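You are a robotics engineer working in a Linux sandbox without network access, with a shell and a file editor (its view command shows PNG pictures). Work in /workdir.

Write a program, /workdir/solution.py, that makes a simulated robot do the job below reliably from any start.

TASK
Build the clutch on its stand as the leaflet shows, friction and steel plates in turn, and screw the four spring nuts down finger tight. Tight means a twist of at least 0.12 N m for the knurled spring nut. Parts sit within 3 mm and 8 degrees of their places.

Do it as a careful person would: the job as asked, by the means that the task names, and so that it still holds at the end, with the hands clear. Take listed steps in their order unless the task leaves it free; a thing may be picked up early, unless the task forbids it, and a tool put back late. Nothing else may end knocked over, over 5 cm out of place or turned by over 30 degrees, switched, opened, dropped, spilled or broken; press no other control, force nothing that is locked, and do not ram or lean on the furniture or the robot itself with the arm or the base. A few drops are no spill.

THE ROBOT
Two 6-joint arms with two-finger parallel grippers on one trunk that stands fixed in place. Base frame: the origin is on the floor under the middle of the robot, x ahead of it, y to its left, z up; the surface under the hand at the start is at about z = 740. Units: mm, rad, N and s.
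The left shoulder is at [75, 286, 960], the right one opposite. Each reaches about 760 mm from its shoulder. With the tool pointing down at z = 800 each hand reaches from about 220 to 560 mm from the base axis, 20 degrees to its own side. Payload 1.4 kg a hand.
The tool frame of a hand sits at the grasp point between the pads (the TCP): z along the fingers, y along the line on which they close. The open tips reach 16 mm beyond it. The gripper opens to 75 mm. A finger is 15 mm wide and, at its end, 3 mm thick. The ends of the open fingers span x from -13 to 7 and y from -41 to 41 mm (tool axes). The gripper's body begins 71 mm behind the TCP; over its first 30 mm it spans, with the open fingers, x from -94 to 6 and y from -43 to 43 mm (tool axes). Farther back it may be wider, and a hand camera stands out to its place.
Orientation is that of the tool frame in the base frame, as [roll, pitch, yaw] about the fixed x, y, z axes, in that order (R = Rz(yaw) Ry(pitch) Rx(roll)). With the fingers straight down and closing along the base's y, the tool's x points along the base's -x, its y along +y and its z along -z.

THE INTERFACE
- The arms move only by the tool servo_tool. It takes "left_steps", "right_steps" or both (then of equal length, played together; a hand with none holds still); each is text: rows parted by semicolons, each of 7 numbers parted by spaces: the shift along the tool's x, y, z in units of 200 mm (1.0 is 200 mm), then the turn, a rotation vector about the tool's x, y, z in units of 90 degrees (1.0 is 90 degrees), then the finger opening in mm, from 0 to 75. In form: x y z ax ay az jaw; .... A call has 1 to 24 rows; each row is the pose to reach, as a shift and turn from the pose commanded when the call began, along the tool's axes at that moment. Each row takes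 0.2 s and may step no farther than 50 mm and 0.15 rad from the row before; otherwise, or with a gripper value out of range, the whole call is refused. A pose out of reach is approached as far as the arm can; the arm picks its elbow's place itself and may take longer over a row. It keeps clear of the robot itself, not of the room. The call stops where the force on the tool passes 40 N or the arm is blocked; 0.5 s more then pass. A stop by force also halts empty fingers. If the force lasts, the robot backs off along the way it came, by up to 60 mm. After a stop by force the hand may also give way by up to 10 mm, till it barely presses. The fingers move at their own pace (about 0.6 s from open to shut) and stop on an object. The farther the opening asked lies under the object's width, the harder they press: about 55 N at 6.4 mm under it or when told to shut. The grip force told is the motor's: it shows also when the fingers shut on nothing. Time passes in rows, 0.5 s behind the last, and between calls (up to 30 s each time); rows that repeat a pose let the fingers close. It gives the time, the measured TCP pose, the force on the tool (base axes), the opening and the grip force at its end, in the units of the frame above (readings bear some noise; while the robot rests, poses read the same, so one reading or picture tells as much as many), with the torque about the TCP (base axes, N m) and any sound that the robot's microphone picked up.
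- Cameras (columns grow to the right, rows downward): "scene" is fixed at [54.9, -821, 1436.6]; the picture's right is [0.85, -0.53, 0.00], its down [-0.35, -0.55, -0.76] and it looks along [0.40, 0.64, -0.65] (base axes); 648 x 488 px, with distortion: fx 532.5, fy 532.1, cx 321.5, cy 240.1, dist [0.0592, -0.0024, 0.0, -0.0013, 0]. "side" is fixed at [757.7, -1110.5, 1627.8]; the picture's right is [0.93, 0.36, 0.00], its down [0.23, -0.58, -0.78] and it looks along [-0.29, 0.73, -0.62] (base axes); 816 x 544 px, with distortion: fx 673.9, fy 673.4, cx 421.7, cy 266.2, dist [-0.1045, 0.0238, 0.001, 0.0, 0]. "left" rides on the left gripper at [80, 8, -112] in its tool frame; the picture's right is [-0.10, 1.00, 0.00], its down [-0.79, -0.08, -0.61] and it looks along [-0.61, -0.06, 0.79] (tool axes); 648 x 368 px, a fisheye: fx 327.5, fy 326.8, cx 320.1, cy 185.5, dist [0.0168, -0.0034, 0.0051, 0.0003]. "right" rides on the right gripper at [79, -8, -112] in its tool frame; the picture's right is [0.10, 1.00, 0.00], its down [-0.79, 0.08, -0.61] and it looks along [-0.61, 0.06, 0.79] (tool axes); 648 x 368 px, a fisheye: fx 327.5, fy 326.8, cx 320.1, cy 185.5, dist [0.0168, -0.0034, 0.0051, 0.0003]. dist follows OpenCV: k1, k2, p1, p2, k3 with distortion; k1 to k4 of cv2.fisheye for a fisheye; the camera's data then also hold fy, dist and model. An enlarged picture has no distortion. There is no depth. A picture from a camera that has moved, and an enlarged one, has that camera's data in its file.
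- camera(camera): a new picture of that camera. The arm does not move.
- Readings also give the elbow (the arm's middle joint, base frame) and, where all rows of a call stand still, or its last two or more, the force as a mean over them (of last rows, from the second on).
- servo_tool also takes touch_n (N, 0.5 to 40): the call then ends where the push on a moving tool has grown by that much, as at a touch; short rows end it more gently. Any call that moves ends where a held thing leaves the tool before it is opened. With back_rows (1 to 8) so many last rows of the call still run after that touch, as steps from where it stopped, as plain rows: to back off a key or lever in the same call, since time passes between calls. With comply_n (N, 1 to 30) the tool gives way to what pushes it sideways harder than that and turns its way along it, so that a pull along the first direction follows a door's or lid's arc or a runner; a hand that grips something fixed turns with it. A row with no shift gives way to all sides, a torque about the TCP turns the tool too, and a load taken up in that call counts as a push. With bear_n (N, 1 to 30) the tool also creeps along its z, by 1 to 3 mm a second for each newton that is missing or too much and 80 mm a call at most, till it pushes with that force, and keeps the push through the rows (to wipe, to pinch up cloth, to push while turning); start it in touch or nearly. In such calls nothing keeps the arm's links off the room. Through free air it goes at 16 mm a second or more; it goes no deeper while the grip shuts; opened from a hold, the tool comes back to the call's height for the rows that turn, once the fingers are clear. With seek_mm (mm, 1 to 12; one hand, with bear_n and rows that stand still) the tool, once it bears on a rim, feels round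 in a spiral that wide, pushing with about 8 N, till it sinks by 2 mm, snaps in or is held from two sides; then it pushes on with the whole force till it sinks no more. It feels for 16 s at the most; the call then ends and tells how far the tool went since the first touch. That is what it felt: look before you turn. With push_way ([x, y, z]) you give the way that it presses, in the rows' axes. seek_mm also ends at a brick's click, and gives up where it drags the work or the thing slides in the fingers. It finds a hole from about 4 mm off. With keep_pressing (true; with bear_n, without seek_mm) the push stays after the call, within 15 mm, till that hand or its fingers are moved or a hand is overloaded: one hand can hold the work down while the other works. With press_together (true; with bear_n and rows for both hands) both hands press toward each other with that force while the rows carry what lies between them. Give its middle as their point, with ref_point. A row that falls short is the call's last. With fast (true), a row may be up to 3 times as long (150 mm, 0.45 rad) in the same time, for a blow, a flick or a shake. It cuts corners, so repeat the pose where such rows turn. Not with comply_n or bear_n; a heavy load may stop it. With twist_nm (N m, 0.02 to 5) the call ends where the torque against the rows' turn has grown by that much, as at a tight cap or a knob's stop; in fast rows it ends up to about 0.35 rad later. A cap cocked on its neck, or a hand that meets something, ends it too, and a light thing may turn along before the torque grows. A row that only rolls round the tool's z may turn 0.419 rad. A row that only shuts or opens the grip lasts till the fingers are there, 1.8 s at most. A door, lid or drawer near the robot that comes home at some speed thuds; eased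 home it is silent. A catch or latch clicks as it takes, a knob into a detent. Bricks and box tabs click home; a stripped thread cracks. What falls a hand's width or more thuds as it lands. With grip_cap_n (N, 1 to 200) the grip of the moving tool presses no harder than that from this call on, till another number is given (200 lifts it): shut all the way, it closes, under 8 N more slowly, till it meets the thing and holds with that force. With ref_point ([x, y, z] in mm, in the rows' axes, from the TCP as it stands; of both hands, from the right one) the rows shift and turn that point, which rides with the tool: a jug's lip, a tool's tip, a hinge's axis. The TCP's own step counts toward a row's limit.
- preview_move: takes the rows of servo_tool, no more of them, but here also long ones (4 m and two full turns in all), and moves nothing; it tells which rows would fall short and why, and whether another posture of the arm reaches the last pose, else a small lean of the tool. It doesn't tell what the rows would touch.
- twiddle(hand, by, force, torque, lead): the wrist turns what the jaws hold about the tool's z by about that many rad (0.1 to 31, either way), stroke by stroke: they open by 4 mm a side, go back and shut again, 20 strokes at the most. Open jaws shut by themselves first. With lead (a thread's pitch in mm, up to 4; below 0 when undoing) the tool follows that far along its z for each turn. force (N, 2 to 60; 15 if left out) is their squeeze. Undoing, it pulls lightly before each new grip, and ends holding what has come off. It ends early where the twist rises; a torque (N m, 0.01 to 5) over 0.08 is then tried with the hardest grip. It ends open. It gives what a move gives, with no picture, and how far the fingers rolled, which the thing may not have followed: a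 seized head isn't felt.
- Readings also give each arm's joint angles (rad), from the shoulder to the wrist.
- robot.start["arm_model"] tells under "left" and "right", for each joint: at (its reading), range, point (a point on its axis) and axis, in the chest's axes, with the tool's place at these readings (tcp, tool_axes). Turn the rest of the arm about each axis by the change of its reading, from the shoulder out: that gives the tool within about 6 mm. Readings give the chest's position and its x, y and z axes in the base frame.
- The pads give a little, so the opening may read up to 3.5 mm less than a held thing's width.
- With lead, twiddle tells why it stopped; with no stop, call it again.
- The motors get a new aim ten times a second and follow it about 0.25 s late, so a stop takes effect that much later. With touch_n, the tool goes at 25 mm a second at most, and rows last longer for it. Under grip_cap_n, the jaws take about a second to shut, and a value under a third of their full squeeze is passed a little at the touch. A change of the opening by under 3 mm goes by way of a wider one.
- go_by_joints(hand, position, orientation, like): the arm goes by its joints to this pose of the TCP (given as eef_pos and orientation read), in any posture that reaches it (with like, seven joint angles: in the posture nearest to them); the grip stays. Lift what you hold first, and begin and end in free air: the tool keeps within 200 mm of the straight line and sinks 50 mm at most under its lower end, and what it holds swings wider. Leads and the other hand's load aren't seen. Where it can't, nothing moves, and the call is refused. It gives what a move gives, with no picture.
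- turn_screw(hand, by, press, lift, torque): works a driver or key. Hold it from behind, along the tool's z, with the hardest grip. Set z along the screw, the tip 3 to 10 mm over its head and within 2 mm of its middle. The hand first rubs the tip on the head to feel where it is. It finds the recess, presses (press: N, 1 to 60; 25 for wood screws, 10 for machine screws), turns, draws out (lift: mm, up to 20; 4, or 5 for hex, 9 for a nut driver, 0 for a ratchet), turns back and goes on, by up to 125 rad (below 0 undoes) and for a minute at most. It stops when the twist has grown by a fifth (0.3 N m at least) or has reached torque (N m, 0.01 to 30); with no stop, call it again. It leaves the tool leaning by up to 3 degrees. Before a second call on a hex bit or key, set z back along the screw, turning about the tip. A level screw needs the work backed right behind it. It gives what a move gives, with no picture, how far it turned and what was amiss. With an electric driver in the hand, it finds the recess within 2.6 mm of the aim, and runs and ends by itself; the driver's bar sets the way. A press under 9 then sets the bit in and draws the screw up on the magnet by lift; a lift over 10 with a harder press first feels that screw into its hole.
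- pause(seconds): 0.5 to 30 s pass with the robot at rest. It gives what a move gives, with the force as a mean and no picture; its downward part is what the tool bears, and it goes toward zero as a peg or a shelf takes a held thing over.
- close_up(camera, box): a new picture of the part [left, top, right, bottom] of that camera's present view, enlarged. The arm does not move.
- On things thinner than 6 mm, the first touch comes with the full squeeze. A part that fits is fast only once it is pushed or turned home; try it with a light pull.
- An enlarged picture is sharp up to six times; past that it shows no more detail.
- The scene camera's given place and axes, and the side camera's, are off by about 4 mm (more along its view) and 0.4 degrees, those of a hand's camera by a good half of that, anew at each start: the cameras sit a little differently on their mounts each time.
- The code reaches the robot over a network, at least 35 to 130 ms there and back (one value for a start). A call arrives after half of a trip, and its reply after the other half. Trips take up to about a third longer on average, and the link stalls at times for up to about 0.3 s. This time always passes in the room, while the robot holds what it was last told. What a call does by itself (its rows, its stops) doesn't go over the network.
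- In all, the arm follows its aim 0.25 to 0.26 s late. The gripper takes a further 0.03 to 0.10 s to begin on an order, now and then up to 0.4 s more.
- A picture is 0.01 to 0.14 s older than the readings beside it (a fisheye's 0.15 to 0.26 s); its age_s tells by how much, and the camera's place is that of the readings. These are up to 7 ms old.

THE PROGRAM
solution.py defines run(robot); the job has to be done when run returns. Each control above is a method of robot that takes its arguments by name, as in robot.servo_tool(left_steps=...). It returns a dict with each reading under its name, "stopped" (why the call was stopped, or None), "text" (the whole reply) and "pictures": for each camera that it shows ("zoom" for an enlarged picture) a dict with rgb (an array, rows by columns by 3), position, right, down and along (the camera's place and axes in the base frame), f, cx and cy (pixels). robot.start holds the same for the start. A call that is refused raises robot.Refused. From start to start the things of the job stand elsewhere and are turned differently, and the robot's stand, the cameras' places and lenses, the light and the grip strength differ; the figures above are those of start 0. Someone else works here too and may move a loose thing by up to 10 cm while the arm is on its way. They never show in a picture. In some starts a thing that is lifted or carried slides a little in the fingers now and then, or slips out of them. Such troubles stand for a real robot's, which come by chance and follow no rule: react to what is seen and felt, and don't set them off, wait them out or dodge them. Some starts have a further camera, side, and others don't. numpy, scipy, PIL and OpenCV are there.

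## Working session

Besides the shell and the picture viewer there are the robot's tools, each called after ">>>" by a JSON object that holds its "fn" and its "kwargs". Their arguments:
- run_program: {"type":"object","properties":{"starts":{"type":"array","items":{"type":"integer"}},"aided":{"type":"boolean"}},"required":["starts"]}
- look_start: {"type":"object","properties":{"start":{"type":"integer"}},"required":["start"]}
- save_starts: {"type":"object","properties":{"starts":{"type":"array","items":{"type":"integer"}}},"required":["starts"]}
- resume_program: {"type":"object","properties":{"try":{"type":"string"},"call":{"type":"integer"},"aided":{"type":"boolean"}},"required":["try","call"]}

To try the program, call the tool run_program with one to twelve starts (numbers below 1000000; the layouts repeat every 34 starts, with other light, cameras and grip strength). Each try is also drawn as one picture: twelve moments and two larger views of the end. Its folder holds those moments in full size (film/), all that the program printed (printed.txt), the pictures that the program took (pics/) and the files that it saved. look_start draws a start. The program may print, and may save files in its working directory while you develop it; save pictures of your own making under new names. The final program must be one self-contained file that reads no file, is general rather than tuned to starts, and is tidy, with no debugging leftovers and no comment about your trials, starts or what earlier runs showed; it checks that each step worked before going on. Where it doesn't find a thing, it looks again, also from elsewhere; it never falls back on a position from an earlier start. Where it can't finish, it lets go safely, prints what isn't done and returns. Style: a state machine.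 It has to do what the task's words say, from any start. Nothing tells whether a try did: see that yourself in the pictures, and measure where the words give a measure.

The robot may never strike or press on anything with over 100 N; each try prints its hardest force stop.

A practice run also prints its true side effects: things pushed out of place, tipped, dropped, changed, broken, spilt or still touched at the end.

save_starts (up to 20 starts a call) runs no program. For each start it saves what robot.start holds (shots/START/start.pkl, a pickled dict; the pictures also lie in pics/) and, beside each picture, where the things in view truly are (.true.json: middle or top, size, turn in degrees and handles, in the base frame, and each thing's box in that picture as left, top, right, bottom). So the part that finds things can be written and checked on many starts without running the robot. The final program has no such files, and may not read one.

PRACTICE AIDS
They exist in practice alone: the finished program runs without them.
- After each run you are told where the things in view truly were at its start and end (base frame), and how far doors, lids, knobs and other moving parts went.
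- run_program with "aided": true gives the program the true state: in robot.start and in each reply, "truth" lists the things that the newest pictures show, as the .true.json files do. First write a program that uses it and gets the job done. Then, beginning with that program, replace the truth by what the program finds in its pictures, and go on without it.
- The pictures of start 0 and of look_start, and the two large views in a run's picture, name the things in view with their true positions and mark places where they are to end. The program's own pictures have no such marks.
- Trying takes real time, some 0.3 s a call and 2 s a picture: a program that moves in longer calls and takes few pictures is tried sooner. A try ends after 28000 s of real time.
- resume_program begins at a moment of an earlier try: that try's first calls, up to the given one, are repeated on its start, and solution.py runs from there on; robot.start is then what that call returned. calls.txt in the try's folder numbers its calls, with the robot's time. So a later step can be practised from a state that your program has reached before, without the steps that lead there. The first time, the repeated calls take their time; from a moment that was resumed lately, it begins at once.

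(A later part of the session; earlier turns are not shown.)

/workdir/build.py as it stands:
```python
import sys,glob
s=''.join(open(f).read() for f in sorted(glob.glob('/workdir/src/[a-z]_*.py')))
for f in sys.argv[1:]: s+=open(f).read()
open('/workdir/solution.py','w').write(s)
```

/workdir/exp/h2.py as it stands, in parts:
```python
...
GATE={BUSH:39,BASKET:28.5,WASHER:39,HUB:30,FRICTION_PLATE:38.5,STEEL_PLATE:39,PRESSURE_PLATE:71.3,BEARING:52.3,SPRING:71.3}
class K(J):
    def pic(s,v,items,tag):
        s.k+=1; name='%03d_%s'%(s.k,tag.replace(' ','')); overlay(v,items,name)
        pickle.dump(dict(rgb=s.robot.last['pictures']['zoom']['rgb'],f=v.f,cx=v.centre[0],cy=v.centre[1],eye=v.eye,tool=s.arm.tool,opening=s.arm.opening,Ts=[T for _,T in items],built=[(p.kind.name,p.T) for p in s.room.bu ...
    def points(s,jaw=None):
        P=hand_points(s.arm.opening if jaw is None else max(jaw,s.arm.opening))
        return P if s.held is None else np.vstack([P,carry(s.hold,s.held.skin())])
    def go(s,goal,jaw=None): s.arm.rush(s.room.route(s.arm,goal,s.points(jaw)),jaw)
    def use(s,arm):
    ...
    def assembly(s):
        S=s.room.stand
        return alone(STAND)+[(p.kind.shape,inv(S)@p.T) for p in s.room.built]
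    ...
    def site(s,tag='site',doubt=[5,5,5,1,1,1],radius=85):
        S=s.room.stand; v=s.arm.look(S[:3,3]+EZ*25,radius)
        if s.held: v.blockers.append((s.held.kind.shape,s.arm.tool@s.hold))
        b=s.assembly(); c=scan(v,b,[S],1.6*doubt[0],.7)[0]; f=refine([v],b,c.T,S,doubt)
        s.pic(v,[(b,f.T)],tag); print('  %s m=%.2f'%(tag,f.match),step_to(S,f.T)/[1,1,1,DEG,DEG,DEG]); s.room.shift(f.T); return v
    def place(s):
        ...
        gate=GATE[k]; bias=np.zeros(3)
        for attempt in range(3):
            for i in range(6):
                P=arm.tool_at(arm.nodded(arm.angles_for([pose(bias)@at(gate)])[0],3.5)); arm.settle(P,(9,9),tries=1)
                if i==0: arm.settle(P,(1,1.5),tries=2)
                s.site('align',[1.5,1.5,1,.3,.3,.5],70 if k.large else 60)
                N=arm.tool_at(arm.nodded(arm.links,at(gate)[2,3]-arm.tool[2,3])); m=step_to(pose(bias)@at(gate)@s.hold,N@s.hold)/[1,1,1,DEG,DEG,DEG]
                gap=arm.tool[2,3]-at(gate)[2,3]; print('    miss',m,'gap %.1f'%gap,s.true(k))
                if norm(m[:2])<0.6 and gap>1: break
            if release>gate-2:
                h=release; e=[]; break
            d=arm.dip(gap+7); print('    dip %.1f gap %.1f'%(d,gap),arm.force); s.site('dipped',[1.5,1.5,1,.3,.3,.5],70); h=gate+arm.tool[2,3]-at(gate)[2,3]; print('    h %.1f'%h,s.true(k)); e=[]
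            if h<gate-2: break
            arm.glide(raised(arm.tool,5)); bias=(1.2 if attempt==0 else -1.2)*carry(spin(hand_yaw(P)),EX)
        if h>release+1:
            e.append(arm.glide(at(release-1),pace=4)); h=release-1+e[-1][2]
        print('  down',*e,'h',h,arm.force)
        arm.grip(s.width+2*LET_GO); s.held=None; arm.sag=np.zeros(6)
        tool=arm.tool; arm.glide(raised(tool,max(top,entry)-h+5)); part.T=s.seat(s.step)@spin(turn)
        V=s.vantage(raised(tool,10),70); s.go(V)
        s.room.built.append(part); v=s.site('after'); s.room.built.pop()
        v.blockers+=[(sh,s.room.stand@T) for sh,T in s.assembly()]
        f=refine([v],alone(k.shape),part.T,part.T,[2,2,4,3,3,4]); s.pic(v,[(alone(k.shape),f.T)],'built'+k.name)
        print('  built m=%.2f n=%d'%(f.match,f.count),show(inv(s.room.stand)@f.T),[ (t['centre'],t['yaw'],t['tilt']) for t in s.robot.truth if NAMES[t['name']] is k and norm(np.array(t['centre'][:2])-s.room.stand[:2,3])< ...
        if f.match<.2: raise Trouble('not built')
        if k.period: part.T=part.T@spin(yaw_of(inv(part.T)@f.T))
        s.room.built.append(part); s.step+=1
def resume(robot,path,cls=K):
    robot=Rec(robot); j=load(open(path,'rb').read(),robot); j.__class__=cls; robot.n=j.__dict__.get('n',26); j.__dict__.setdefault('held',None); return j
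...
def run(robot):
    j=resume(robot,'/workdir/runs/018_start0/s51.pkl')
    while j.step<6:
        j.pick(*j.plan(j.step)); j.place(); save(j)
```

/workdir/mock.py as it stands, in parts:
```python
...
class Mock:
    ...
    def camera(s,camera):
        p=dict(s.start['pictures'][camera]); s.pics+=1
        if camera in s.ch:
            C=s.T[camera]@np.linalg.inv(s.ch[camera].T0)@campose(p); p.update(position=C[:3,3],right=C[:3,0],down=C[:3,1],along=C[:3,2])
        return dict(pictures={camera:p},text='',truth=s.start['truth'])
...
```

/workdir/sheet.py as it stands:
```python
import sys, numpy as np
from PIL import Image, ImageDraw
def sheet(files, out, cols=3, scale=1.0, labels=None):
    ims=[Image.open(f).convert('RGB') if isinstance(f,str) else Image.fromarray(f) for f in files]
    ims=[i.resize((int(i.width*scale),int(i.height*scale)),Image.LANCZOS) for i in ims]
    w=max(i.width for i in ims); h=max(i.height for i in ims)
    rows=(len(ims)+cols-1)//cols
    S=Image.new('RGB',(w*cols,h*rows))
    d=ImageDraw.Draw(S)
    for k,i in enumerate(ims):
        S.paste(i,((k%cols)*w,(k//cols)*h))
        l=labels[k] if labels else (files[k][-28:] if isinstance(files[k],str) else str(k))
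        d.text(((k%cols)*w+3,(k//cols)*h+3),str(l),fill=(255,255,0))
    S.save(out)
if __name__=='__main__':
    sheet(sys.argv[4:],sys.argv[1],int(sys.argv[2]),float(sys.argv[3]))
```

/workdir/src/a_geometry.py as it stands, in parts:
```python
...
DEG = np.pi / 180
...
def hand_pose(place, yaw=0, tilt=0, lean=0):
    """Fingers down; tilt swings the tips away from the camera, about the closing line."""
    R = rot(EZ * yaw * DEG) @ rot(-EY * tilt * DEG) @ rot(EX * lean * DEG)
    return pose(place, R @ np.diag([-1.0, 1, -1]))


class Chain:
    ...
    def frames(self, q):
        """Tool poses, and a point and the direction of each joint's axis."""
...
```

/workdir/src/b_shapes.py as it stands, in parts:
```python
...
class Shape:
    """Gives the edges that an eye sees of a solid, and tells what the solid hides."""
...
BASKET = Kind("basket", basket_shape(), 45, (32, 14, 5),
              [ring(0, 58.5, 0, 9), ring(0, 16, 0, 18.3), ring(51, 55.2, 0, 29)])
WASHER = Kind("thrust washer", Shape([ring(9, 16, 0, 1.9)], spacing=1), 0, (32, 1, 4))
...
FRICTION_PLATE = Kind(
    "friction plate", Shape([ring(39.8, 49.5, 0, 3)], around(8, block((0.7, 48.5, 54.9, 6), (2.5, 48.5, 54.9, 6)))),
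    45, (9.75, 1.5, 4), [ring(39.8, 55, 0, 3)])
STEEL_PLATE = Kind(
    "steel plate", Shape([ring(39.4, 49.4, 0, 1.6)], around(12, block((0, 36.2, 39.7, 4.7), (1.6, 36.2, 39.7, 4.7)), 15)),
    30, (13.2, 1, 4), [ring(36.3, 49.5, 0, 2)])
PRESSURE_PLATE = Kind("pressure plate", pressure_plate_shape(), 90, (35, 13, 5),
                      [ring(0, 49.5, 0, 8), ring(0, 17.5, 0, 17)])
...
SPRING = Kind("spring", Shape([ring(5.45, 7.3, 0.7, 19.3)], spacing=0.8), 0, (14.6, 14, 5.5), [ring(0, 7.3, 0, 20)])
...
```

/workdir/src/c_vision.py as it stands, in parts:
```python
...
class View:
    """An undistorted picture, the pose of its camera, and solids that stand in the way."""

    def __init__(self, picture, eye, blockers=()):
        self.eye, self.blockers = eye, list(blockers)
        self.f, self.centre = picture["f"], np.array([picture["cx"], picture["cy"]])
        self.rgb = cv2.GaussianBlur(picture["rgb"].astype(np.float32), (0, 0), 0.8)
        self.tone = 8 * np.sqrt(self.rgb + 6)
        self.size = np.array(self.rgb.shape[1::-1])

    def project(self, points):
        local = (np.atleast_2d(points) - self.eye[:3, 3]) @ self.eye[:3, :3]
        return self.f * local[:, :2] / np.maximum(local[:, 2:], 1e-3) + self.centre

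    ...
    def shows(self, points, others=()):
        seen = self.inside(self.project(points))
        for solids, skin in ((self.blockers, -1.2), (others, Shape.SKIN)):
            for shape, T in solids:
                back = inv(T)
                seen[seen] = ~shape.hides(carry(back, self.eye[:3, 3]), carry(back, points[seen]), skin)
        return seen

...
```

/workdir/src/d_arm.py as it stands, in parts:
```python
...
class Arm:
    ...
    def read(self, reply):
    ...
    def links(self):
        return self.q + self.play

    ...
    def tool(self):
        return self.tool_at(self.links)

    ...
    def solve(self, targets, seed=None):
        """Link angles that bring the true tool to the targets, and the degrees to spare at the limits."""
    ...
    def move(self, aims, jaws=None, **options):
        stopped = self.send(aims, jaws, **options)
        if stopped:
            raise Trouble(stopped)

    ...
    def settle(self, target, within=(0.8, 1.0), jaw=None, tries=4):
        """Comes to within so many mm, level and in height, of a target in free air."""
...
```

View /workdir/start0/pics/000_scene.png

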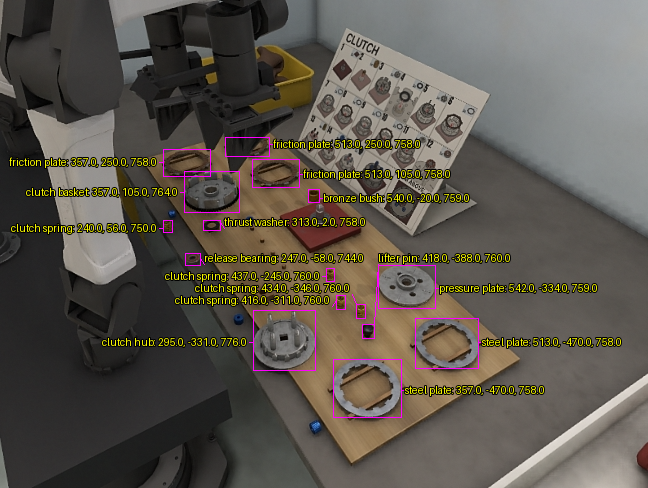

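```bash
cd /workdir; ls runs runs/020_start0 v | head -150; cat runs/020_start0/printed.txt
```

```text
runs:
003_start0
004_start0
005_start0
005_start19
006_start0
007_start1
007_start19
007_start2
008_start1
008_start19
008_start2
009_start0
009_start5
010_start5
011_start5
012_start0
013_start0
014_start0
014_start5
015_start0
016_start0
017_start0
018_start0
019_start0
020_start0

runs/020_start0:
007_seebasket.jpg
007_seebasket.pk
008_handbasket.jpg
008_handbasket.pk
009_handbasket.jpg
009_handbasket.pk
010_site.jpg
010_site.pk
011_align.jpg
011_align.pk
012_align.jpg
012_align.pk
013_align.jpg
013_align.pk
014_align.jpg
014_align.pk
015_align.jpg
015_align.pk
016_align.jpg
016_align.pk
017_dipped.jpg
017_dipped.pk
018_after.jpg
018_after.pk
019_builtbasket.jpg
019_builtbasket.pk
020_seethrustwasher.jpg
020_seethrustwasher.pk
021_handthrustwasher.jpg
021_handthrustwasher.pk
022_handthrustwasher.jpg
022_handthrustwasher.pk
023_site.jpg
023_site.pk
024_align.jpg
024_align.pk
025_align.jpg
025_align.pk
026_align.jpg
026_align.pk
027_align.jpg
027_align.pk
028_dipped.jpg
028_dipped.pk
029_after.jpg
029_after.pk
030_builtthrustwasher.jpg
030_builtthrustwasher.pk
calls.txt
film
film.png
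pics
printed.txt
s88.pkl
solution.py

v:
a.png
b.png
1 basket right yaw 61 tilt 15 call 51
  see m=0.30 [-1.7  3.1  0.2  0.6  0.3 -0.1]
  down [-0.3  1.7 -0.2] [1.6 2.6 0.8] shut [1.  3.  0.9] 30.7 54.4
  lift [ -3.6  -4.  -15.8] [ 1.5  2.  -3.8]
  hand m=0.29 [-0.7  0.5  0.5  0.9  0.3  0.1]
  place r=13.6 yaw 30 tilt 15 call 63
  hand m=0.28 [-0.   0.  -0.1  0.  -0.   0. ]
  site m=0.47 [ 1.3  2.2 -0.   0.8  0.5 -0.1]
  align m=0.32 [-1.8 -1.9  0.9  0.  -0.2  0.3]
    miss [ 2.   1.5  0.  -0.2  0.2 -0.3] gap 2.3 [([503.0, -108.0, 811.0], -120.0, 1)]
  align m=0.32 [ 0.1  0.4  0.7 -0.  -0.1 -0.1]
    miss [ 1.  -0.4  0.   0.2 -0.1  0. ] gap 0.9 [([501.0, -110.0, 810.0], -120.0, 1)]
  align m=0.32 [-0.5  1.2 -0.2  0.  -0.2  0.2]
    miss [-0.8 -0.5  0.   0.1  0.2 -0.1] gap 3.2 [([500.0, -110.0, 812.0], -120.0, 1)]
  align m=0.33 [-0.1 -0.6  0.2 -0.  -0.2 -0.1]
    miss [-1.7  1.   0.  -0.1  0.4 -0. ] gap 3.7 [([499.0, -109.0, 813.0], -120.0, 1)]
  align m=0.33 [ 0.8 -1.   0.   0.  -0.  -0.1]
    miss [-0.2  1.   0.  -0.1  0.   0.2] gap 4.6 [([501.0, -108.0, 814.0], -120.0, 1)]
  align m=0.33 [-0.2  0.6  0.   0.2 -0.1  0. ]
    miss [ 0.5 -0.9  0.  -0.1  0.  -0.1] gap 2.9 [([501.0, -110.0, 812.0], -120.0, 1)]
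    dip 7.1 gap 2.9 [-0.8 -0.4 -3.3]
  dipped m=0.35 [-0.2 -0.6 -0.3 -0.2 -0.   0. ]
    h 24.6 [([500.0, -110.0, 805.0], -120.0, 1)]
  down [0.9 1.2 2.8] h 11.829373395485732 [ 0.7  0.6 -3.2]
  after m=0.34 [ 1.   0.7 -0.6 -0.5  0.4 -0.1]
  built m=0.36 n=1094 [  -0.2   -0.1   10.2   -0.4   -0.2 -120. ] [([501.0, -109.0, 790.0], -120.0, 0)]
2 thrust washer right yaw 46 tilt 15 call 88
  see m=0.37 [-2.4  2.4 -1.2  0.6  0.3 -3.4]
  down [0.9 0.2 1.2] [ 0.6 -1.  -1.3] shut [ 0.3 -0.8 -1.4] 30.9 54.5
  lift [-0.  -2.2  0.5] [-0.3  0.2 -0.4]
  hand m=0.44 [ 0.9  0.1 -0.8  0.3  0.6 -0. ]
  place r=11.6 yaw 31 tilt 16 call 98
  hand m=0.42 [ 0.1  0.  -0.1  0.1  0.  -0. ]
  site m=0.31 [-0.9 -0.7 -0.3 -0.1  0.   0. ]
  align m=0.28 [-0.1  0.3  0.3 -0.  -0.   0.1]
    miss [-1.7 -0.6  0.   0.  -0.  -0.1] gap 1.2 [([498.0, -110.0, 808.0], -101.0, 1)]
  align m=0.28 [-0.5  1.6  0.2  0.  -0.   0.1]
    miss [ 0.6 -1.5  0.   0.1 -0.  -0.3] gap 3.8 [([501.0, -111.0, 811.0], -101.0, 1)]
  align m=0.28 [ 0.2 -1.   0.  -0.  -0.  -0.1]
    miss [ 0.8  0.4  0.   0.  -0.1  0.2] gap 0.4 [([500.0, -109.0, 807.0], -101.0, 1)]
  align m=0.28 [-0.5 -0.5 -0.1 -0.   0.   0. ]
    miss [ 0.2  0.4  0.   0.   0.  -0.2] gap 4.8 [([500.0, -109.0, 811.0], -101.0, 1)]
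    dip 10.5 gap 4.8 [ 0.2 -0.6 -1.2]
  dipped m=0.28 [ 0.4  0.3 -0.1 -0.  -0.   0. ]
    h 33.4 [([498.0, -110.0, 801.0], -101.0, 0)]
  down h 33.40921212714534 [ 0.2 -0.6 -1.2]
  after m=0.34 [-0.2 -0.4 -0.5  0.2  0.1 -0.1]
  built m=0.00 n=0 [  -0.1   -0.2   27.4   -0.1    0.  -105. ] [([499.0, -110.0, 795.0], -100.0, 0)]
Traceback (most recent call last):
  File "solution.py", line 1073, in run
    j.pick(*j.plan(j.step)); j.place(); save(j)
                             ~~~~~~~^^
  File "solution.py", line 1064, in place
    if f.match<.2: raise Trouble('not built')
                   ^^^^^^^^^^^^^^^^^^^^^^^^^^
<run_path>.Trouble: not built
```

```bash
cd /workdir; python3 - <<'E'
import re
p='src/c_vision.py'; s=open(p).read()
s=s.replace('''    """An undistorted picture, the pose of its camera, and solids that stand in the way."""

    def __init__(self, picture, eye, blockers=()):
        self.eye, self.blockers = eye, list(blockers)
''','''    """An undistorted picture and the pose of its camera.

    blockers are solids that stand in the way, roughly known; neighbours are known exactly.
    """

    def __init__(self, picture, eye, blockers=()):
        self.eye, self.blockers, self.neighbours = eye, list(blockers), []
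''')
s=s.replace("for solids, skin in ((self.blockers, -1.2), (others, Shape.SKIN)):","for solids, skin in ((self.blockers, -1.2), (self.neighbours + list(others), Shape.SKIN)):")
open(p,'w').write(s)
p='exp/h2.py'; s=open(p).read()
s=s.replace("v.blockers+=[(sh,s.room.stand@T) for sh,T in s.assembly()]","v.neighbours=[(sh,s.room.stand@T) for sh,T in s.assembly()]")
s=s.replace("if norm(m[:2])<0.6 and gap>1: break","if norm(m[:2])<TOL.get(k,.8) and gap>1: break")
s=s.replace("class K(J):","TOL={BASKET:1.5,SPRING:1.5,PRESSURE_PLATE:1.2,WASHER:1.2,FRICTION_PLATE:1.0,STEEL_PLATE:1.0}\nclass K(J):")
s=s.replace("runs/018_start0/s51.pkl","runs/020_start0/s88.pkl").replace("while j.step<6","while j.step<6")
s=s.replace("if f.match<.2: raise","if f.match<.12: raise")
open(p,'w').write(s)
E
python3 build.py exp/dev.py exp/h1.py exp/h2.py
```

```text
(no output)
```

>>> {"fn": "resume_program", "kwargs": {"try": "020_start0", "call": 88, "aided": true}}

```text
start 0: the program crashed; ended at 277 s after 89 calls; force stops 0; side effects: none; picture: runs/021_start0/film.png
truly, at the start (base frame, mm): bronze bush middle [540.0, -20.0, 759.0], turned -179.0 degrees; clutch basket middle [357.0, 105.0, 764.0], turned -90.0 degrees; thrust washer middle [313.0, 2.0, 758.0], turned -90.0 degrees; clutch hub middle [295.0, -331.0, 776.0], turned 158.0 degrees; friction plate middle [513.0, 105.0, 758.0], turned -90.0 degrees; steel plate middle [513.0, -470.0, 758.0], turned -90.0 degrees; friction plate middle [513.0, 250.0, 758.0], turned -90.0 degrees; steel plate middle [357.0, -470.0, 758.0], turned -90.0 degrees; friction plate middle [357.0, 250.0, 758.0], turned -90.0 degrees; pressure plate middle [542.0, -334.0, 759.0], turned 31.0 degrees; release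 bearing middle [247.0, -58.0, 744.0], turned 67.0 degrees; clutch spring middle [240.0, 56.0, 750.0], turned -15.0 degrees; clutch spring middle [434.0, -346.0, 760.0], turned -107.0 degrees; clutch spring middle [416.0, -311.0, 760.0], turned -122.0 degrees; clutch spring middle [437.0, -245.0, 760.0], turned 157.0 degrees; lifter pin middle [418.0, -388.0, 760.0], turned 16.0 degrees
truly, at the end (base frame, mm): bronze bush middle [496.0, -111.0, 785.0], turned -179.0 degrees; clutch basket middle [497.0, -111.0, 790.0], turned -118.0 degrees; thrust washer middle [496.0, -111.0, 795.0], turned -100.0 degrees; clutch hub middle [496.0, -111.0, 812.0], turned 92.0 degrees; friction plate middle [514.0, 115.0, 758.0], turned -107.0 degrees; steel plate middle [512.0, -471.0, 758.0], turned -89.0 degrees; friction plate middle [505.0, 249.0, 758.0], turned -89.0 degrees; steel plate middle [356.0, -472.0, 758.0], turned -89.0 degrees; friction plate middle [349.0, 248.0, 758.0], turned -89.0 degrees; pressure plate middle [540.0, -334.0, 759.0], turned 31.0 degrees; release bearing middle [247.0, -58.0, 744.0], turned 67.0 degrees; clutch spring middle [240.0, 56.0, 750.0], turned -15.0 degrees; clutch spring middle [432.0, -347.0, 760.0], turned -106.0 degrees; clutch spring middle [414.0, -313.0, 760.0], turned -121.0 degrees; clutch spring middle [434.0, -246.0, 760.0], turned 158.0 degrees; lifter pin middle [417.0, -390.0, 760.0], turned 17.0 degrees
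=12.0 yaw -44 tilt 1 call 141
  hand m=0.37 [ 0.   0.  -0.   0.  -0.1  0. ]
  site m=0.40 [-1.8 -1.4 -1.1 -0.   0.  -0.1]
  align m=0.32 [ 1.3  0.3  1.2 -0.1  0.   0.5]
    miss [-1.2 -0.5  0.   0.2 -0.3 -0.5] gap 2.1 [([496.0, -111.0, 825.0], 91.0, 2)]
  align m=0.32 [-0.1  0.1  0.6  0.   0.1  0.3]
    miss [-0.3 -0.5  0.  -0.1 -0.  -0.4] gap 1.0 [([496.0, -111.0, 824.0], 91.0, 1)]
  align m=0.33 [-0.2  0.8  0.   0.   0.   0.1]
    miss [-1.1 -0.7  0.  -0.   0.3 -0.1] gap 3.7 [([497.0, -111.0, 827.0], 91.0, 1)]
  align m=0.33 [-0.2  1.1 -0.1  0.   0.   0.1]
    miss [-0.9 -0.8  0.  -0.2  0.3  0. ] gap 5.0 [([497.0, -111.0, 828.0], 91.0, 1)]
  align m=0.33 [ 0.7 -1.7 -0.1  0.   0.  -0.1]
    miss [-0.8  0.3  0.1 -0.5 -0.   0. ] gap 3.4 [([497.0, -110.0, 827.0], 92.0, 2)]
  align m=0.34 [-0.  -0.3 -0.2  0.  -0.   0.1]
    miss [-0.9 -0.1  0.   0.1  0.2 -0.1] gap 4.1 [([497.0, -110.0, 827.0], 92.0, 1)]
    dip 11.3 gap 4.1 [-2.5 -1.  -1.7]
  dipped m=0.32 [-0.2 -0.2 -0.3  0.   0.1 -0. ]
    h 23.0 [([496.0, -111.0, 816.0], 92.0, 1)]
  down [-0.6 -0.2  1.5] h 19.499460989724525 [-3.6 -0.4 -2.5]
  after m=0.34 [ 0.1  2.2  1.1  0.  -0.5  0.1]
  built m=0.40 n=862 [-0.3  0.1 19.4  0.2  0.1 89.9] [([496.0, -111.0, 812.0], 92.0, 0)]
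4 friction plate right yaw 23 tilt 30 call 166
  see m=0.17 [-5.7  0.9 -3.5 -0.1  1.4  0.6]
  down [2.4 1.1 4. ] [5.3 3.9 7.4 5.6 5.  7.2] shut [5.4 5.6 7. ] 6.9 46.8
  [177] stopped: stopped in row 3 (right hand): the held thing left the tool; the commanded pose is now the measured one
Traceback (most recent call last):
  File "solution.py", line 1077, in run
    j.pick(*j.plan(j.step)); j.place(); save(j)
    ~~~~~~^^^^^^^^^^^^^^^^^
  File "solution.py", line 1024, in pick
    arm.rush(arm.angles_for([U])); e=arm.glide(U); arm.sag=(arm.angles_for([U])[0]-arm.links)*k.large; print('  lift',e,arm.force)
    ~~~~~~~~^^^^^^^^^^^^^^^^^^^^^
  File "solution.py", line 598, in rush
    self.move(np.repeat(path + self.sag + ways * self.FRICTION, 2, axis=0), jaw)
    ~~~~~~~~~^^^^^^^^^^^^^^^^^^^^^^^^^^^^^^^^^^^^^^^^^^^^^^^^^^^^^^^^^^^^^^^^^^^
  File "solution.py", line 584, in move
    raise Trouble(stopped)
<run_path>.Trouble: stopped in row 3 (right hand): the held thing left the tool; the commanded pose is now the measured one
```

```bash
cd /workdir; cat runs/021_start0/printed.txt | head -60; ls runs/021_start0
```

```text
2 thrust washer right yaw 46 tilt 15 call 88
  see m=0.38 [-2.6  2.5 -1.4  0.6  0.3 -3.1]
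  down [0.  0.8 1. ] [ 0.1 -0.4 -1.5] shut [ 0.1 -0.4 -1.4] 30.8 54.5
  lift [-1.1 -1.7 -0. ] [-0.9 -1.8 -0.9]
  hand m=0.45 [ 0.7  0.5 -0.8  0.5  0.6 -0. ]
  place r=11.5 yaw 31 tilt 16 call 97
  hand m=0.41 [ 0.2  0.1 -0.2  0.1 -0.  -0. ]
  site m=0.17 [-4.9 -0.4 -5.  -0.2 -0.   0.5]
  align m=0.15 [ 1.5  0.2  2.6 -0.1  0.1  0. ]
    miss [ 0.1 -0.3  0.   0.2 -0.4  0. ] gap 1.5 [([497.0, -110.0, 806.0], -101.0, 1)]
    dip 1.3 gap 1.5 [-0.7 -1.   2.5]
  dipped m=0.30 [-1.4 -0.7  1.3  0.  -0.   0.1]
    h 37.9 [([497.0, -110.0, 805.0], -101.0, 0)]
  align m=0.29 [-0.3  0.1  0.9 -0.   0.  -0. ]
    miss [-0.2  0.7  0.   0.1 -0.1  0. ] gap 3.5 [([497.0, -109.0, 810.0], -101.0, 1)]
    dip 5.1 gap 3.5 [-1.3 -1.3  1.7]
  dipped m=0.31 [ 0.  -0.1 -0.5  0.  -0.  -0. ]
    h 37.9 [([496.0, -110.0, 806.0], -101.0, 0)]
  align m=0.29 [ 0.6 -0.6  0.8  0.  -0.  -0. ]
    miss [ 0.   1.5  0.   0.1 -0.2 -0.1] gap 2.2 [([495.0, -110.0, 809.0], -101.0, 1)]
  align m=0.29 [ 0.   0.1 -0.1  0.1  0.  -0. ]
    miss [-2.5 -1.1 -0.  -0.2  0.3  0.2] gap 5.4 [([494.0, -112.0, 812.0], -101.0, 1)]
  align m=0.29 [-0.3  0.3 -0.2  0.  -0.   0.1]
    miss [-1.  -1.3 -0.  -0.2  0.2 -0.1] gap 5.6 [([495.0, -112.0, 812.0], -101.0, 1)]
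  align m=0.29 [ 0.1  0.2  0.2 -0.1  0.   0.1]
    miss [ 2.1  1.2  0.   0.3 -0.4 -0.1] gap 3.4 [([498.0, -110.0, 810.0], -101.0, 1)]
  align m=0.29 [-0.3  0.4 -0.1  0.  -0.  -0. ]
    miss [ 1.   0.3  0.   0.1 -0.1 -0. ] gap 3.2 [([496.0, -111.0, 810.0], -101.0, 1)]
    dip 8.1 gap 3.2 [-0.3  0.   1.2]
  dipped m=0.29 [-0.2 -0.  -0.4  0.  -0.1 -0. ]
    h 34.5 [([495.0, -111.0, 802.0], -101.0, 0)]
  down [0.5 0.3 1.1] h 32.597302505971356 [-1.1 -0.1 -0.3]
  after m=0.33 [ 1.1 -0.6  0.3  0.   0.  -0.1]
  built m=0.51 n=191 [   0.1    0.2   27.1   -1.2    0.2 -105. ] [([496.0, -110.0, 795.0], -101.0, 0)]
3 hub right yaw 24 tilt -0 call 132
  see m=0.44 [-4.7 -6.4 -4.2 -0.7  0.3  0.6]
  down [1.3 0.2 0.2] [ 0.7  0.3 -0.6] shut [ 0.5  0.6 -0.5] 61.2 54.3
  lift [ 1.7  0.7 -1.7] [-0.4 -0.1 -1.4]
  hand m=0.39 [-0.6 -0.   0.2 -0.7  0.6  0.1]
  place r=12.0 yaw -44 tilt 1 call 141
  hand m=0.37 [ 0.   0.  -0.   0.  -0.1  0. ]
  site m=0.40 [-1.8 -1.4 -1.1 -0.   0.  -0.1]
  align m=0.32 [ 1.3  0.3  1.2 -0.1  0.   0.5]
    miss [-1.2 -0.5  0.   0.2 -0.3 -0.5] gap 2.1 [([496.0, -111.0, 825.0], 91.0, 2)]
  align m=0.32 [-0.1  0.1  0.6  0.   0.1  0.3]
    miss [-0.3 -0.5  0.  -0.1 -0.  -0.4] gap 1.0 [([496.0, -111.0, 824.0], 91.0, 1)]
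  align m=0.33 [-0.2  0.8  0.   0.   0.   0.1]
    miss [-1.1 -0.7  0.  -0.   0.3 -0.1] gap 3.7 [([497.0, -111.0, 827.0], 91.0, 1)]
  align m=0.33 [-0.2  1.1 -0.1  0.   0.   0.1]
    miss [-0.9 -0.8  0.  -0.2  0.3  0. ] gap 5.0 [([497.0, -111.0, 828.0], 91.0, 1)]
  align m=0.33 [ 0.7 -1.7 -0.1  0.   0.  -0.1]
    miss [-0.8  0.3  0.1 -0.5 -0.   0. ] gap 3.4 [([497.0, -110.0, 827.0], 92.0, 2)]
  align m=0.34 [-0.  -0.3 -0.2  0.  -0.   0.1]
    miss [-0.9 -0.1  0.   0.1  0.2 -0.1] gap 4.1 [([497.0, -110.0, 827.0], 92.0, 1)]
    dip 11.3 gap 4.1 [-2.5 -1.  -1.7]
  dipped m=0.32 [-0.2 -0.2 -0.3  0.   0.1 -0. ]
    h 23.0 [([496.0, -111.0, 816.0], 92.0, 1)]
  down [-0.6 -0.2  1.5] h 19.499460989724525 [-3.6 -0.4 -2.5]
  after m=0.34 [ 0.1  2.2  1.1  0.  -0.5  0.1]
  built m=0.40 n=862 [-0.3  0.1 19.4  0.2  0.1 89.9] [([496.0, -111.0, 812.0], 92.0, 0)]
020_seethrustwasher.jpg
020_seethrustwasher.pk
021_handthrustwasher.jpg
021_handthrustwasher.pk
022_handthrustwasher.jpg
022_handthrustwasher.pk
023_site.jpg
023_site.pk
024_align.jpg
024_align.pk
025_dipped.jpg
025_dipped.pk
026_align.jpg
026_align.pk
027_dipped.jpg
027_dipped.pk
028_align.jpg
028_align.pk
029_align.jpg
029_align.pk
030_align.jpg
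030_align.pk
031_align.jpg
031_align.pk
032_align.jpg
032_align.pk
033_dipped.jpg
033_dipped.pk
034_after.jpg
034_after.pk
035_builtthrustwasher.jpg
035_builtthrustwasher.pk
036_seehub.jpg
036_seehub.pk
037_handhub.jpg
037_handhub.pk
038_handhub.jpg
038_handhub.pk
039_site.jpg
039_site.pk
040_align.jpg
040_align.pk
041_align.jpg
041_align.pk
042_align.jpg
042_align.pk
043_align.jpg
043_align.pk
044_align.jpg
044_align.pk
045_align.jpg
045_align.pk
046_dipped.jpg
046_dipped.pk
047_after.jpg
047_after.pk
048_builthub.jpg
048_builthub.pk
049_seefrictionplate.jpg
049_seefrictionplate.pk
calls.txt
film
film.png
pics
printed.txt
s132.pkl
s166.pkl
solution.py
```

```bash
cd /workdir; R=runs/021_start0; python3 sheet.py v/a.png 3 0.75 $R/023_site.jpg $R/025_dipped.jpg $R/045_align.jpg $R/047_after.jpg $R/048_builthub.jpg $R/049_seefrictionplate.jpg; python3 -c "
from PIL import Image; print(Image.open('$R/023_site.jpg').size)"
```

```text
(648, 648)
```

View /workdir/v/a.png

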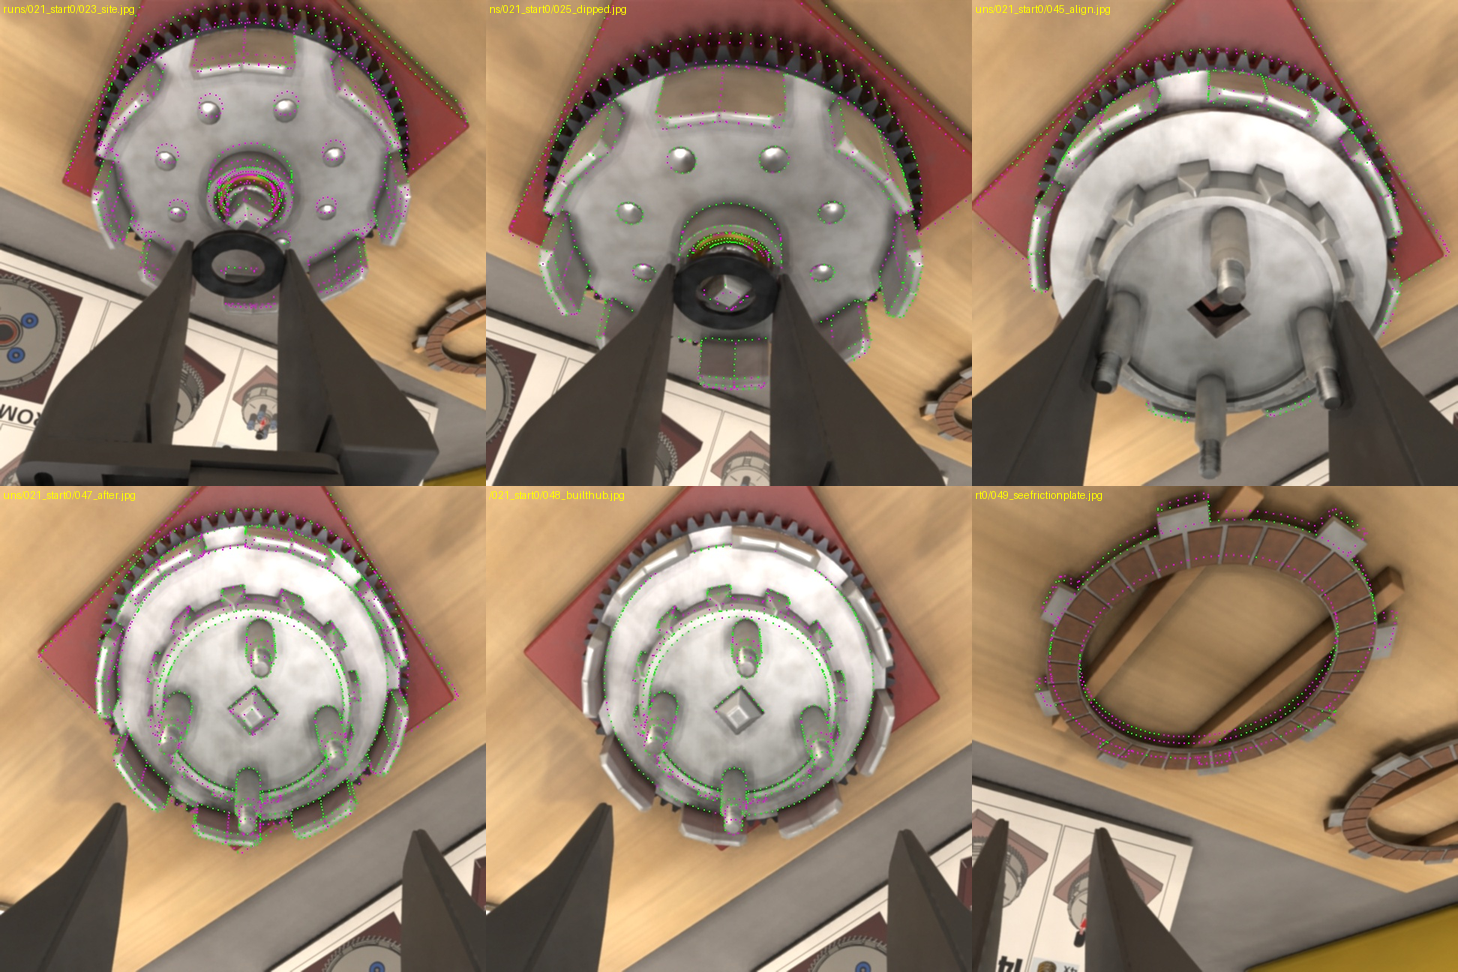

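```bash
cd /workdir; cat > exp/h3.py <<'E'


def creep(arm,goal,joints,log):
    """brings the tool point to goal with three joints"""
    T,points,axes=arm.chain.frames(arm.links+arm.offsets)
    J=np.cross(axes[0],T[0,:3,3]-points[0])[joints].T
    want=arm.links.copy(); want[joints]+=np.linalg.solve(J,goal-arm.tool[:3,3])
    lever=np.ones(6); lever[joints]=norm(J,axis=0)
    for it in range(6):
        e=want-arm.links; way=np.sign(e)*(abs(e)*lever>0.15)
        if not way.any(): break
        turned=(way!=0)&(way!=arm.taut)
        slack=np.where(turned,way*arm.FRICTION*np.where(arm.taut==0,.6,1.4),0)+np.where(way!=0,-way*arm.BACKLASH-arm.play,0)*-1
        arm.taut=np.where(way!=0,way,arm.taut); q0=arm.q.copy(); a0=arm.aim.copy()
        arm.move([arm.aim+abs(way)*e+slack]*2)
        log.append((it,e*lever,(arm.aim-a0)*lever,(arm.q-q0)*lever,(arm.aim-arm.q)/DEG))
    return it
def run(robot):
    j=resume(robot,'/workdir/runs/021_start0/s166.pkl'); arm=j.arm; rng=np.random.default_rng(0)
    S=j.room.stand; H=hand_pose(S[:3,3]+[0,0,95],20,15); j.go(H); arm.settle(H,tries=1); j.site(); arm.taut=np.zeros(6)
    np.set_printoptions(precision=2)
    for k in range(10):
        js=[0,1,2] if k<5 else [0,1,3]
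        if k==5: arm.settle(H,tries=1); arm.taut=np.zeros(6)
        goal=arm.tool[:3,3]+rng.uniform(-2,2,3); log=[]
        n=creep(arm,goal,js,log); print('target',k,'its',n,'miss',arm.tool[:3,3]-goal)
        for it,e,da,dq,lag in log: print('   e',e[js],'daim',da[js],'dq',dq[js],'lag',lag)
        j.site('chk',[1.5,1.5,1,.3,.3,.5],70)
E
python3 build.py exp/dev.py exp/h1.py exp/h2.py exp/h3.py
```

```text
(no output)
```

>>> {"fn": "resume_program", "kwargs": {"try": "021_start0", "call": 166, "aided": true}}

```text
start 0: the program ran to its end; ended at 323 s after 74 calls; force stops 0; side effects: none; picture: runs/022_start0/film.png
truly, at the start (base frame, mm): bronze bush middle [540.0, -20.0, 759.0], turned -179.0 degrees; clutch basket middle [357.0, 105.0, 764.0], turned -90.0 degrees; thrust washer middle [313.0, 2.0, 758.0], turned -90.0 degrees; clutch hub middle [295.0, -331.0, 776.0], turned 158.0 degrees; friction plate middle [513.0, 105.0, 758.0], turned -90.0 degrees; steel plate middle [513.0, -470.0, 758.0], turned -90.0 degrees; friction plate middle [513.0, 250.0, 758.0], turned -90.0 degrees; steel plate middle [357.0, -470.0, 758.0], turned -90.0 degrees; friction plate middle [357.0, 250.0, 758.0], turned -90.0 degrees; pressure plate middle [542.0, -334.0, 759.0], turned 31.0 degrees; release bearing middle [247.0, -58.0, 744.0], turned 67.0 degrees; clutch spring middle [240.0, 56.0, 750.0], turned -15.0 degrees; clutch spring middle [434.0, -346.0, 760.0], turned -107.0 degrees; clutch spring middle [416.0, -311.0, 760.0], turned -122.0 degrees; clutch spring middle [437.0, -245.0, 760.0], turned 157.0 degrees; lifter pin middle [418.0, -388.0, 760.0], turned 16.0 degrees
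truly, at the end (base frame, mm): bronze bush middle [496.0, -111.0, 785.0], turned -179.0 degrees; clutch basket middle [497.0, -110.0, 790.0], turned -119.0 degrees; thrust washer middle [496.0, -110.0, 795.0], turned -104.0 degrees; clutch hub middle [496.0, -110.0, 812.0], turned 91.0 degrees; friction plate middle [507.0, 104.0, 758.0], turned -89.0 degrees; steel plate middle [512.0, -471.0, 758.0], turned -89.0 degrees; friction plate middle [505.0, 249.0, 758.0], turned -89.0 degrees; steel plate middle [356.0, -472.0, 758.0], turned -89.0 degrees; friction plate middle [349.0, 248.0, 758.0], turned -89.0 degrees; pressure plate middle [540.0, -334.0, 759.0], turned 31.0 degrees; release bearing middle [247.0, -58.0, 744.0], turned 67.0 degrees; clutch spring middle [240.0, 56.0, 750.0], turned -15.0 degrees; clutch spring middle [432.0, -347.0, 760.0], turned -106.0 degrees; clutch spring middle [414.0, -313.0, 760.0], turned -121.0 degrees; clutch spring middle [434.0, -246.0, 760.0], turned 158.0 degrees; lifter pin middle [417.0, -390.0, 760.0], turned 17.0 degrees
e [-0.08  5.95  1.38] daim [ 0.   16.2   1.38] dq [-0.05  2.47  3.51] lag [-0.22  1.27 -0.21  0.51  0.05 -0.  ]
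  chk m=0.28 [ 0.1  -0.06 -0.3  -0.07  0.05 -0.14]
target 7 its 5 miss [-0.27  0.18 -0.61]
   e [ 1.24 -0.69  1.24] daim [  7.36 -10.89   1.24] dq [ 3.06 -0.86  1.57] lag [ 0.3   0.03 -0.35  0.43  0.1   0.02]
   e [ 0.49  0.17 -0.33] daim [ 0.49 10.36 -4.51] dq [ 0.73  1.61 -1.84] lag [ 0.27  1.11 -0.17 -0.19  0.17 -0.  ]
   e [-0.24 -1.44  1.5 ] daim [ -6.37 -11.63   5.68] dq [-1.96 -0.45  2.58] lag [-0.27 -0.27 -0.15  0.53 -0.01 -0.01]
   e [-0.24 -0.99 -1.08] daim [-0.59 -0.99 -5.26] dq [-0.84 -0.42 -1.28] lag [-0.24 -0.34 -0.26 -0.4   0.05 -0.12]
   e [ 0.25 -0.58  0.2 ] daim [ 6.37 -0.58  4.38] dq [ 2.49 -0.08  0.19] lag [ 0.23 -0.4  -0.22  0.58  0.16 -0.14]
   e [ 0.07 -0.49  0.01] daim [ 0.   -0.49  0.  ] dq [-0.09 -0.05 -0.12] lag [ 0.25 -0.46 -0.25  0.61  0.16 -0.13]
  chk m=0.27 [ 0.19  0.33  0.54  0.01  0.   -0.07]
target 8 its 5 miss [4.02 0.8  2.91]
   e [-0.61 -2.05  0.21] daim [-6.63 -2.05  0.21] dq [-2.28 -0.62  0.23] lag [-0.28 -0.63 -0.29  0.61  0.08 -0.03]
   e [-0.55 -1.43 -0.02] daim [-0.55 -1.43  0.  ] dq [-0.38  0.02  0.53] lag [-0.31 -0.81 -0.27  0.48  0.1   0.01]
   e [-0.18 -1.45 -0.55] daim [-0.18 -1.45 -4.72] dq [-0.6   0.   -0.26] lag [-0.25 -0.99  0.07 -0.56  0.02 -0.13]
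   e [ 0.43 -1.45 -0.28] daim [ 6.53 -1.45 -0.28] dq [ 3.07 -0.8  -0.41] lag [ 0.17 -1.07  0.11 -0.53  0.06 -0.09]
   e [-0.34 -0.66  0.12] daim [-6.44 -0.66  0.  ] dq [-2.71 -1.34  0.08] lag [-0.29 -0.99  0.42 -0.55  0.07 -0.1 ]
   e [0.07 0.69 0.04] daim [ 0.   10.85  0.  ] dq [-0.47 -0.69 -2.22] lag [-0.23  0.44  0.05 -0.03  0.02 -0.2 ]
  chk m=0.28 [-0.02 -0.54 -0.16 -0.06 -0.02 -0.  ]
target 9 its 5 miss [-1.1   0.21 -0.2 ]
   e [-0.11 -0.44 -1.98] daim [  0.   -10.67  -1.98] dq [-0.31 -0.51 -0.22] lag [-0.19 -0.81  0.04 -0.45  0.05 -0.05]
   e [ 0.2   0.08 -1.76] daim [ 6.36  0.   -1.76] dq [ 2.53  0.37 -1.44] lag [ 0.27 -0.85  0.15 -0.52  0.07 -0.  ]
   e [-0.01 -0.3  -0.31] daim [ 0.   -0.3  -0.31] dq [ 0.03 -0.13 -0.02] lag [ 0.27 -0.88  0.19 -0.59  0.07 -0.  ]
   e [-0.04 -0.17 -0.29] daim [ 0.   -0.17 -0.29] dq [0.28 0.19 0.26] lag [ 0.23 -0.92  0.27 -0.72  0.06 -0.04]
   e [-0.31 -0.35 -0.56] daim [-6.47 -0.35 -0.56] dq [-2.94 -0.64 -3.49] lag [-0.19 -0.88  0.12 -0.03  0.12  0.05]
   e [0.3  0.29 2.94] daim [ 6.46 10.52  7.12] dq [3.27 1.05 4.4 ] lag [ 0.19  0.28  0.19  0.61  0.04 -0.03]
  chk m=0.28 [-0.15  0.51 -0.23 -0.01 -0.01  0.04]
```

```bash
cd /workdir; head -52 runs/022_start0/printed.txt
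```

```text
  site m=0.29 [-0.6 -0.6 -1.1 -0.3  0.2 -0.4]
target 0 its 5 miss [ 1.31  0.98 -0.06]
   e [-1.06  2.51 -0.89] daim [-3.89  6.93 -4.19] dq [-2.    0.19 -0.28] lag [-0.23  0.83 -0.54  0.05  0.03 -0.03]
   e [-0.24  2.31 -0.61] daim [-0.24  2.31 -0.61] dq [-0.54  0.63 -0.79] lag [-0.2   1.03 -0.51  0.18  0.09  0.04]
   e [0.3  1.69 0.18] daim [6.51 1.69 7.88] dq [3.11 1.47 2.08] lag [ 0.21  1.06  0.33  0.16  0.01 -0.23]
   e [-0.47  0.22 -1.9 ] daim [-6.68  0.22 -9.6 ] dq [-2.97  4.36 -2.95] lag [-0.23  0.55 -0.64  0.26  0.03 -0.16]
   e [ 0.16 -4.14  1.05] daim [  6.37 -14.47   8.74] dq [ 2.63 -1.47 -0.09] lag [ 0.21 -1.03  0.65  0.29 -0.06 -0.18]
   e [-0.12 -2.68  1.13] daim [ 0.   -2.68  1.13] dq [ 0.28 -1.87  0.23] lag [ 0.18 -1.13  0.78  0.33 -0.02 -0.15]
  chk m=0.28 [ 0.92 -0.28  0.63  0.05 -0.08 -0.05]
target 1 its 5 miss [0.02 0.56 0.73]
   e [ 1.93 -3.68  2.81] daim [ 1.93 -3.68  2.81] dq [ 1.25 -2.24  0.33] lag [ 0.26 -1.31  1.14  0.17  0.04 -0.13]
   e [ 0.68 -1.44  2.48] daim [ 0.68 -1.44  2.48] dq [ 0.19 -2.79  4.15] lag [ 0.32 -1.14  0.9   0.26  0.12 -0.1 ]
   e [ 0.49  1.35 -1.67] daim [ 0.49 11.73 -9.38] dq [ 0.12  1.06 -1.55] lag [ 0.36  0.15 -0.24  0.17  0.12 -0.11]
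   e [ 0.37  0.29 -0.13] daim [0.37 0.29 0.  ] dq [ 0.18 -0.67  1.05] lag [ 0.38  0.27 -0.4   0.35  0.1  -0.13]
   e [ 0.19  0.96 -1.18] daim [ 0.19  0.96 -1.18] dq [ 0.08  0.14 -0.2 ] lag [ 0.4   0.37 -0.54  0.34  0.13 -0.03]
   e [ 0.1   0.82 -0.97] daim [ 0.    0.82 -0.97] dq [ 0.24  0.91 -2.24] lag [ 0.37  0.36 -0.35  0.18  0.12 -0.06]
  chk m=0.27 [-0.35 -0.07 -0.58  0.03  0.06 -0.04]
target 2 its 5 miss [-1.99 -0.41 -2.86]
   e [ 0.66  0.73 -1.28] daim [ 0.66  0.73 -1.28] dq [ 0.8  -0.19 -2.47] lag [ 0.35  0.47 -0.18  0.19 -0.01 -0.14]
   e [-0.14  0.92  1.19] daim [0.   0.92 8.89] dq [0.02 1.22 1.  ] lag [ 0.35  0.43  0.97 -0.08  0.14 -0.05]
   e [-0.16 -0.31  0.19] daim [ -6.38 -10.65   0.19] dq [-2.68 -1.43  1.35] lag [-0.09 -0.69  0.8   0.    0.12 -0.07]
   e [ 0.17  1.13 -1.16] daim [ 6.39 11.47 -8.86] dq [ 2.61 -0.18  1.09] lag [ 0.36  0.73 -0.65  0.19  0.13 -0.03]
   e [-0.09  1.31 -2.24] daim [ 0.    1.31 -2.24] dq [ 0.76  4.99 -6.43] lag [ 0.27  0.28 -0.04  0.04  0.09 -0.12]
   e [-0.86 -3.69  4.18] daim [ -7.08 -14.03  11.88] dq [-2.58 -1.34  4.84] lag [-0.27 -1.26  0.98 -0.06  0.05 -0.06]
  chk m=0.29 [ 0.36 -0.26  0.5  -0.03  0.02 -0.12]
target 3 its 5 miss [2.81 1.25 0.38]
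   e [ 0.43  5.15 -4.42] daim [  6.63  15.48 -12.1 ] dq [ 2.62 -0.5   1.73] lag [ 0.21  0.68 -1.03  0.66  0.1  -0.13]
   e [ 0.15  5.65 -6.15] daim [ 0.15  5.65 -6.15] dq [ 0.53  3.74 -6.51] lag [ 0.17  0.92 -0.98  0.56 -0.02 -0.17]
   e [-0.38  1.92  0.36] daim [-6.58  1.92  8.04] dq [-3.37  1.38  1.56] lag [-0.22  0.98 -0.03  0.67  0.01 -0.18]
   e [ 0.65  0.54 -1.2 ] daim [ 6.85  0.54 -8.89] dq [ 2.53  1.41 -1.82] lag [ 0.3   0.88 -1.06  0.7   0.08 -0.08]
   e [ 0.46 -0.87  0.62] daim [  0.46 -11.19   8.31] dq [ 0.35  0.03 -0.91] lag [ 0.31 -0.49  0.28  0.45  0.08 -0.13]
   e [ 0.11 -0.89  1.53] daim [ 0.   -0.89  1.53] dq [0. 0. 0.] lag [ 0.31 -0.6   0.5   0.45  0.08 -0.13]
  chk m=0.28 [-0.32  0.06  0.01 -0.02 -0.    0.08]
target 4 its 5 miss [-2.09 -1.16 -1.42]
   e [-2.29 -0.54 -0.57] daim [-8.56 -0.54 -8.28] dq [-3.93 -0.24 -0.7 ] lag [-0.24 -0.63 -0.6   0.43  0.03 -0.06]
   e [-0.73 -0.3   0.13] daim [-0.73 -0.3   0.  ] dq [-0.12  0.03 -0.21] lag [-0.31 -0.67 -0.57  0.41  0.   -0.16]
   e [-0.61 -0.33  0.34] daim [-0.61 -0.33  8.05] dq [-1.79  0.27 -0.14] lag [-0.17 -0.75  0.62  0.31  0.08 -0.12]
   e [ 1.18 -0.6   0.47] daim [ 7.45 -0.6   0.47] dq [ 2.74  0.43 -0.95] lag [ 0.39 -0.87  0.82  0.23  0.07 -0.16]
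   e [ 0.81 -1.03  1.42] daim [ 0.81 -1.03  1.42] dq [ 1.1  -0.62  0.75] lag [ 0.35 -0.92  0.92  0.26  0.08 -0.12]
   e [-0.29 -0.4   0.66] daim [-6.56 -0.4   0.66] dq [-2.99 -1.14  3.69] lag [-0.07 -0.83  0.48  0.37  0.13 -0.06]
  chk m=0.27 [ 0.39 -0.32  0.12  0.05 -0.02 -0.04]
target 5 its 5 miss [-0.53  0.25 -0.77]
   e [ 1.86 -0.23  0.64] daim [ 4.67 -4.63  2.43] dq [ 2.09 -0.57  0.53] lag [ 0.33 -0.51 -0.05  0.57  0.16 -0.  ]
   e [0.93 0.35 0.11] daim [ 0.93 10.62  0.  ] dq [ 1.86  0.3  -0.07] lag [ 0.21  0.76 -0.27  0.58  0.14  0.05]
   e [-0.94  0.04  0.18] daim [-7.11  0.    0.18] dq [-2.86  1.14  1.55] lag [-0.3   0.62 -0.05  0.26  0.15 -0.01]
   e [-0.4  -1.1  -1.37] daim [ -0.4  -11.37  -5.55] dq [-1.6  -1.47 -1.79] lag [-0.15 -0.6  -0.13 -0.62  0.15 -0.03]
   e [1.19 0.38 0.42] daim [ 7.36 10.65  4.6 ] dq [ 3.11  0.18 -0.95] lag [ 0.36  0.69 -0.21  0.68  0.13 -0.06]
   e [0.42 0.2  1.37] daim [0.42 0.2  1.37] dq [0.63 0.56 1.21] lag [ 0.33  0.64 -0.1   0.72  0.11 -0.03]
  chk m=0.27 [-0.5   0.27 -0.58 -0.05  0.05 -0.05]
target 6 its 5 miss [-1.72 -0.91  2.7 ]
   e [0.05 1.89 0.45] daim [0.   1.89 0.45] dq [ 0.39 -0.38 -0.31] lag [ 0.28  0.92 -0.5   0.9   0.15  0.03]
   e [-0.35  2.27  0.76] daim [-6.51  2.27  0.76] dq [-2.38  1.14  0.61] lag [-0.21  1.06 -0.34  0.93  0.09 -0.03]
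```

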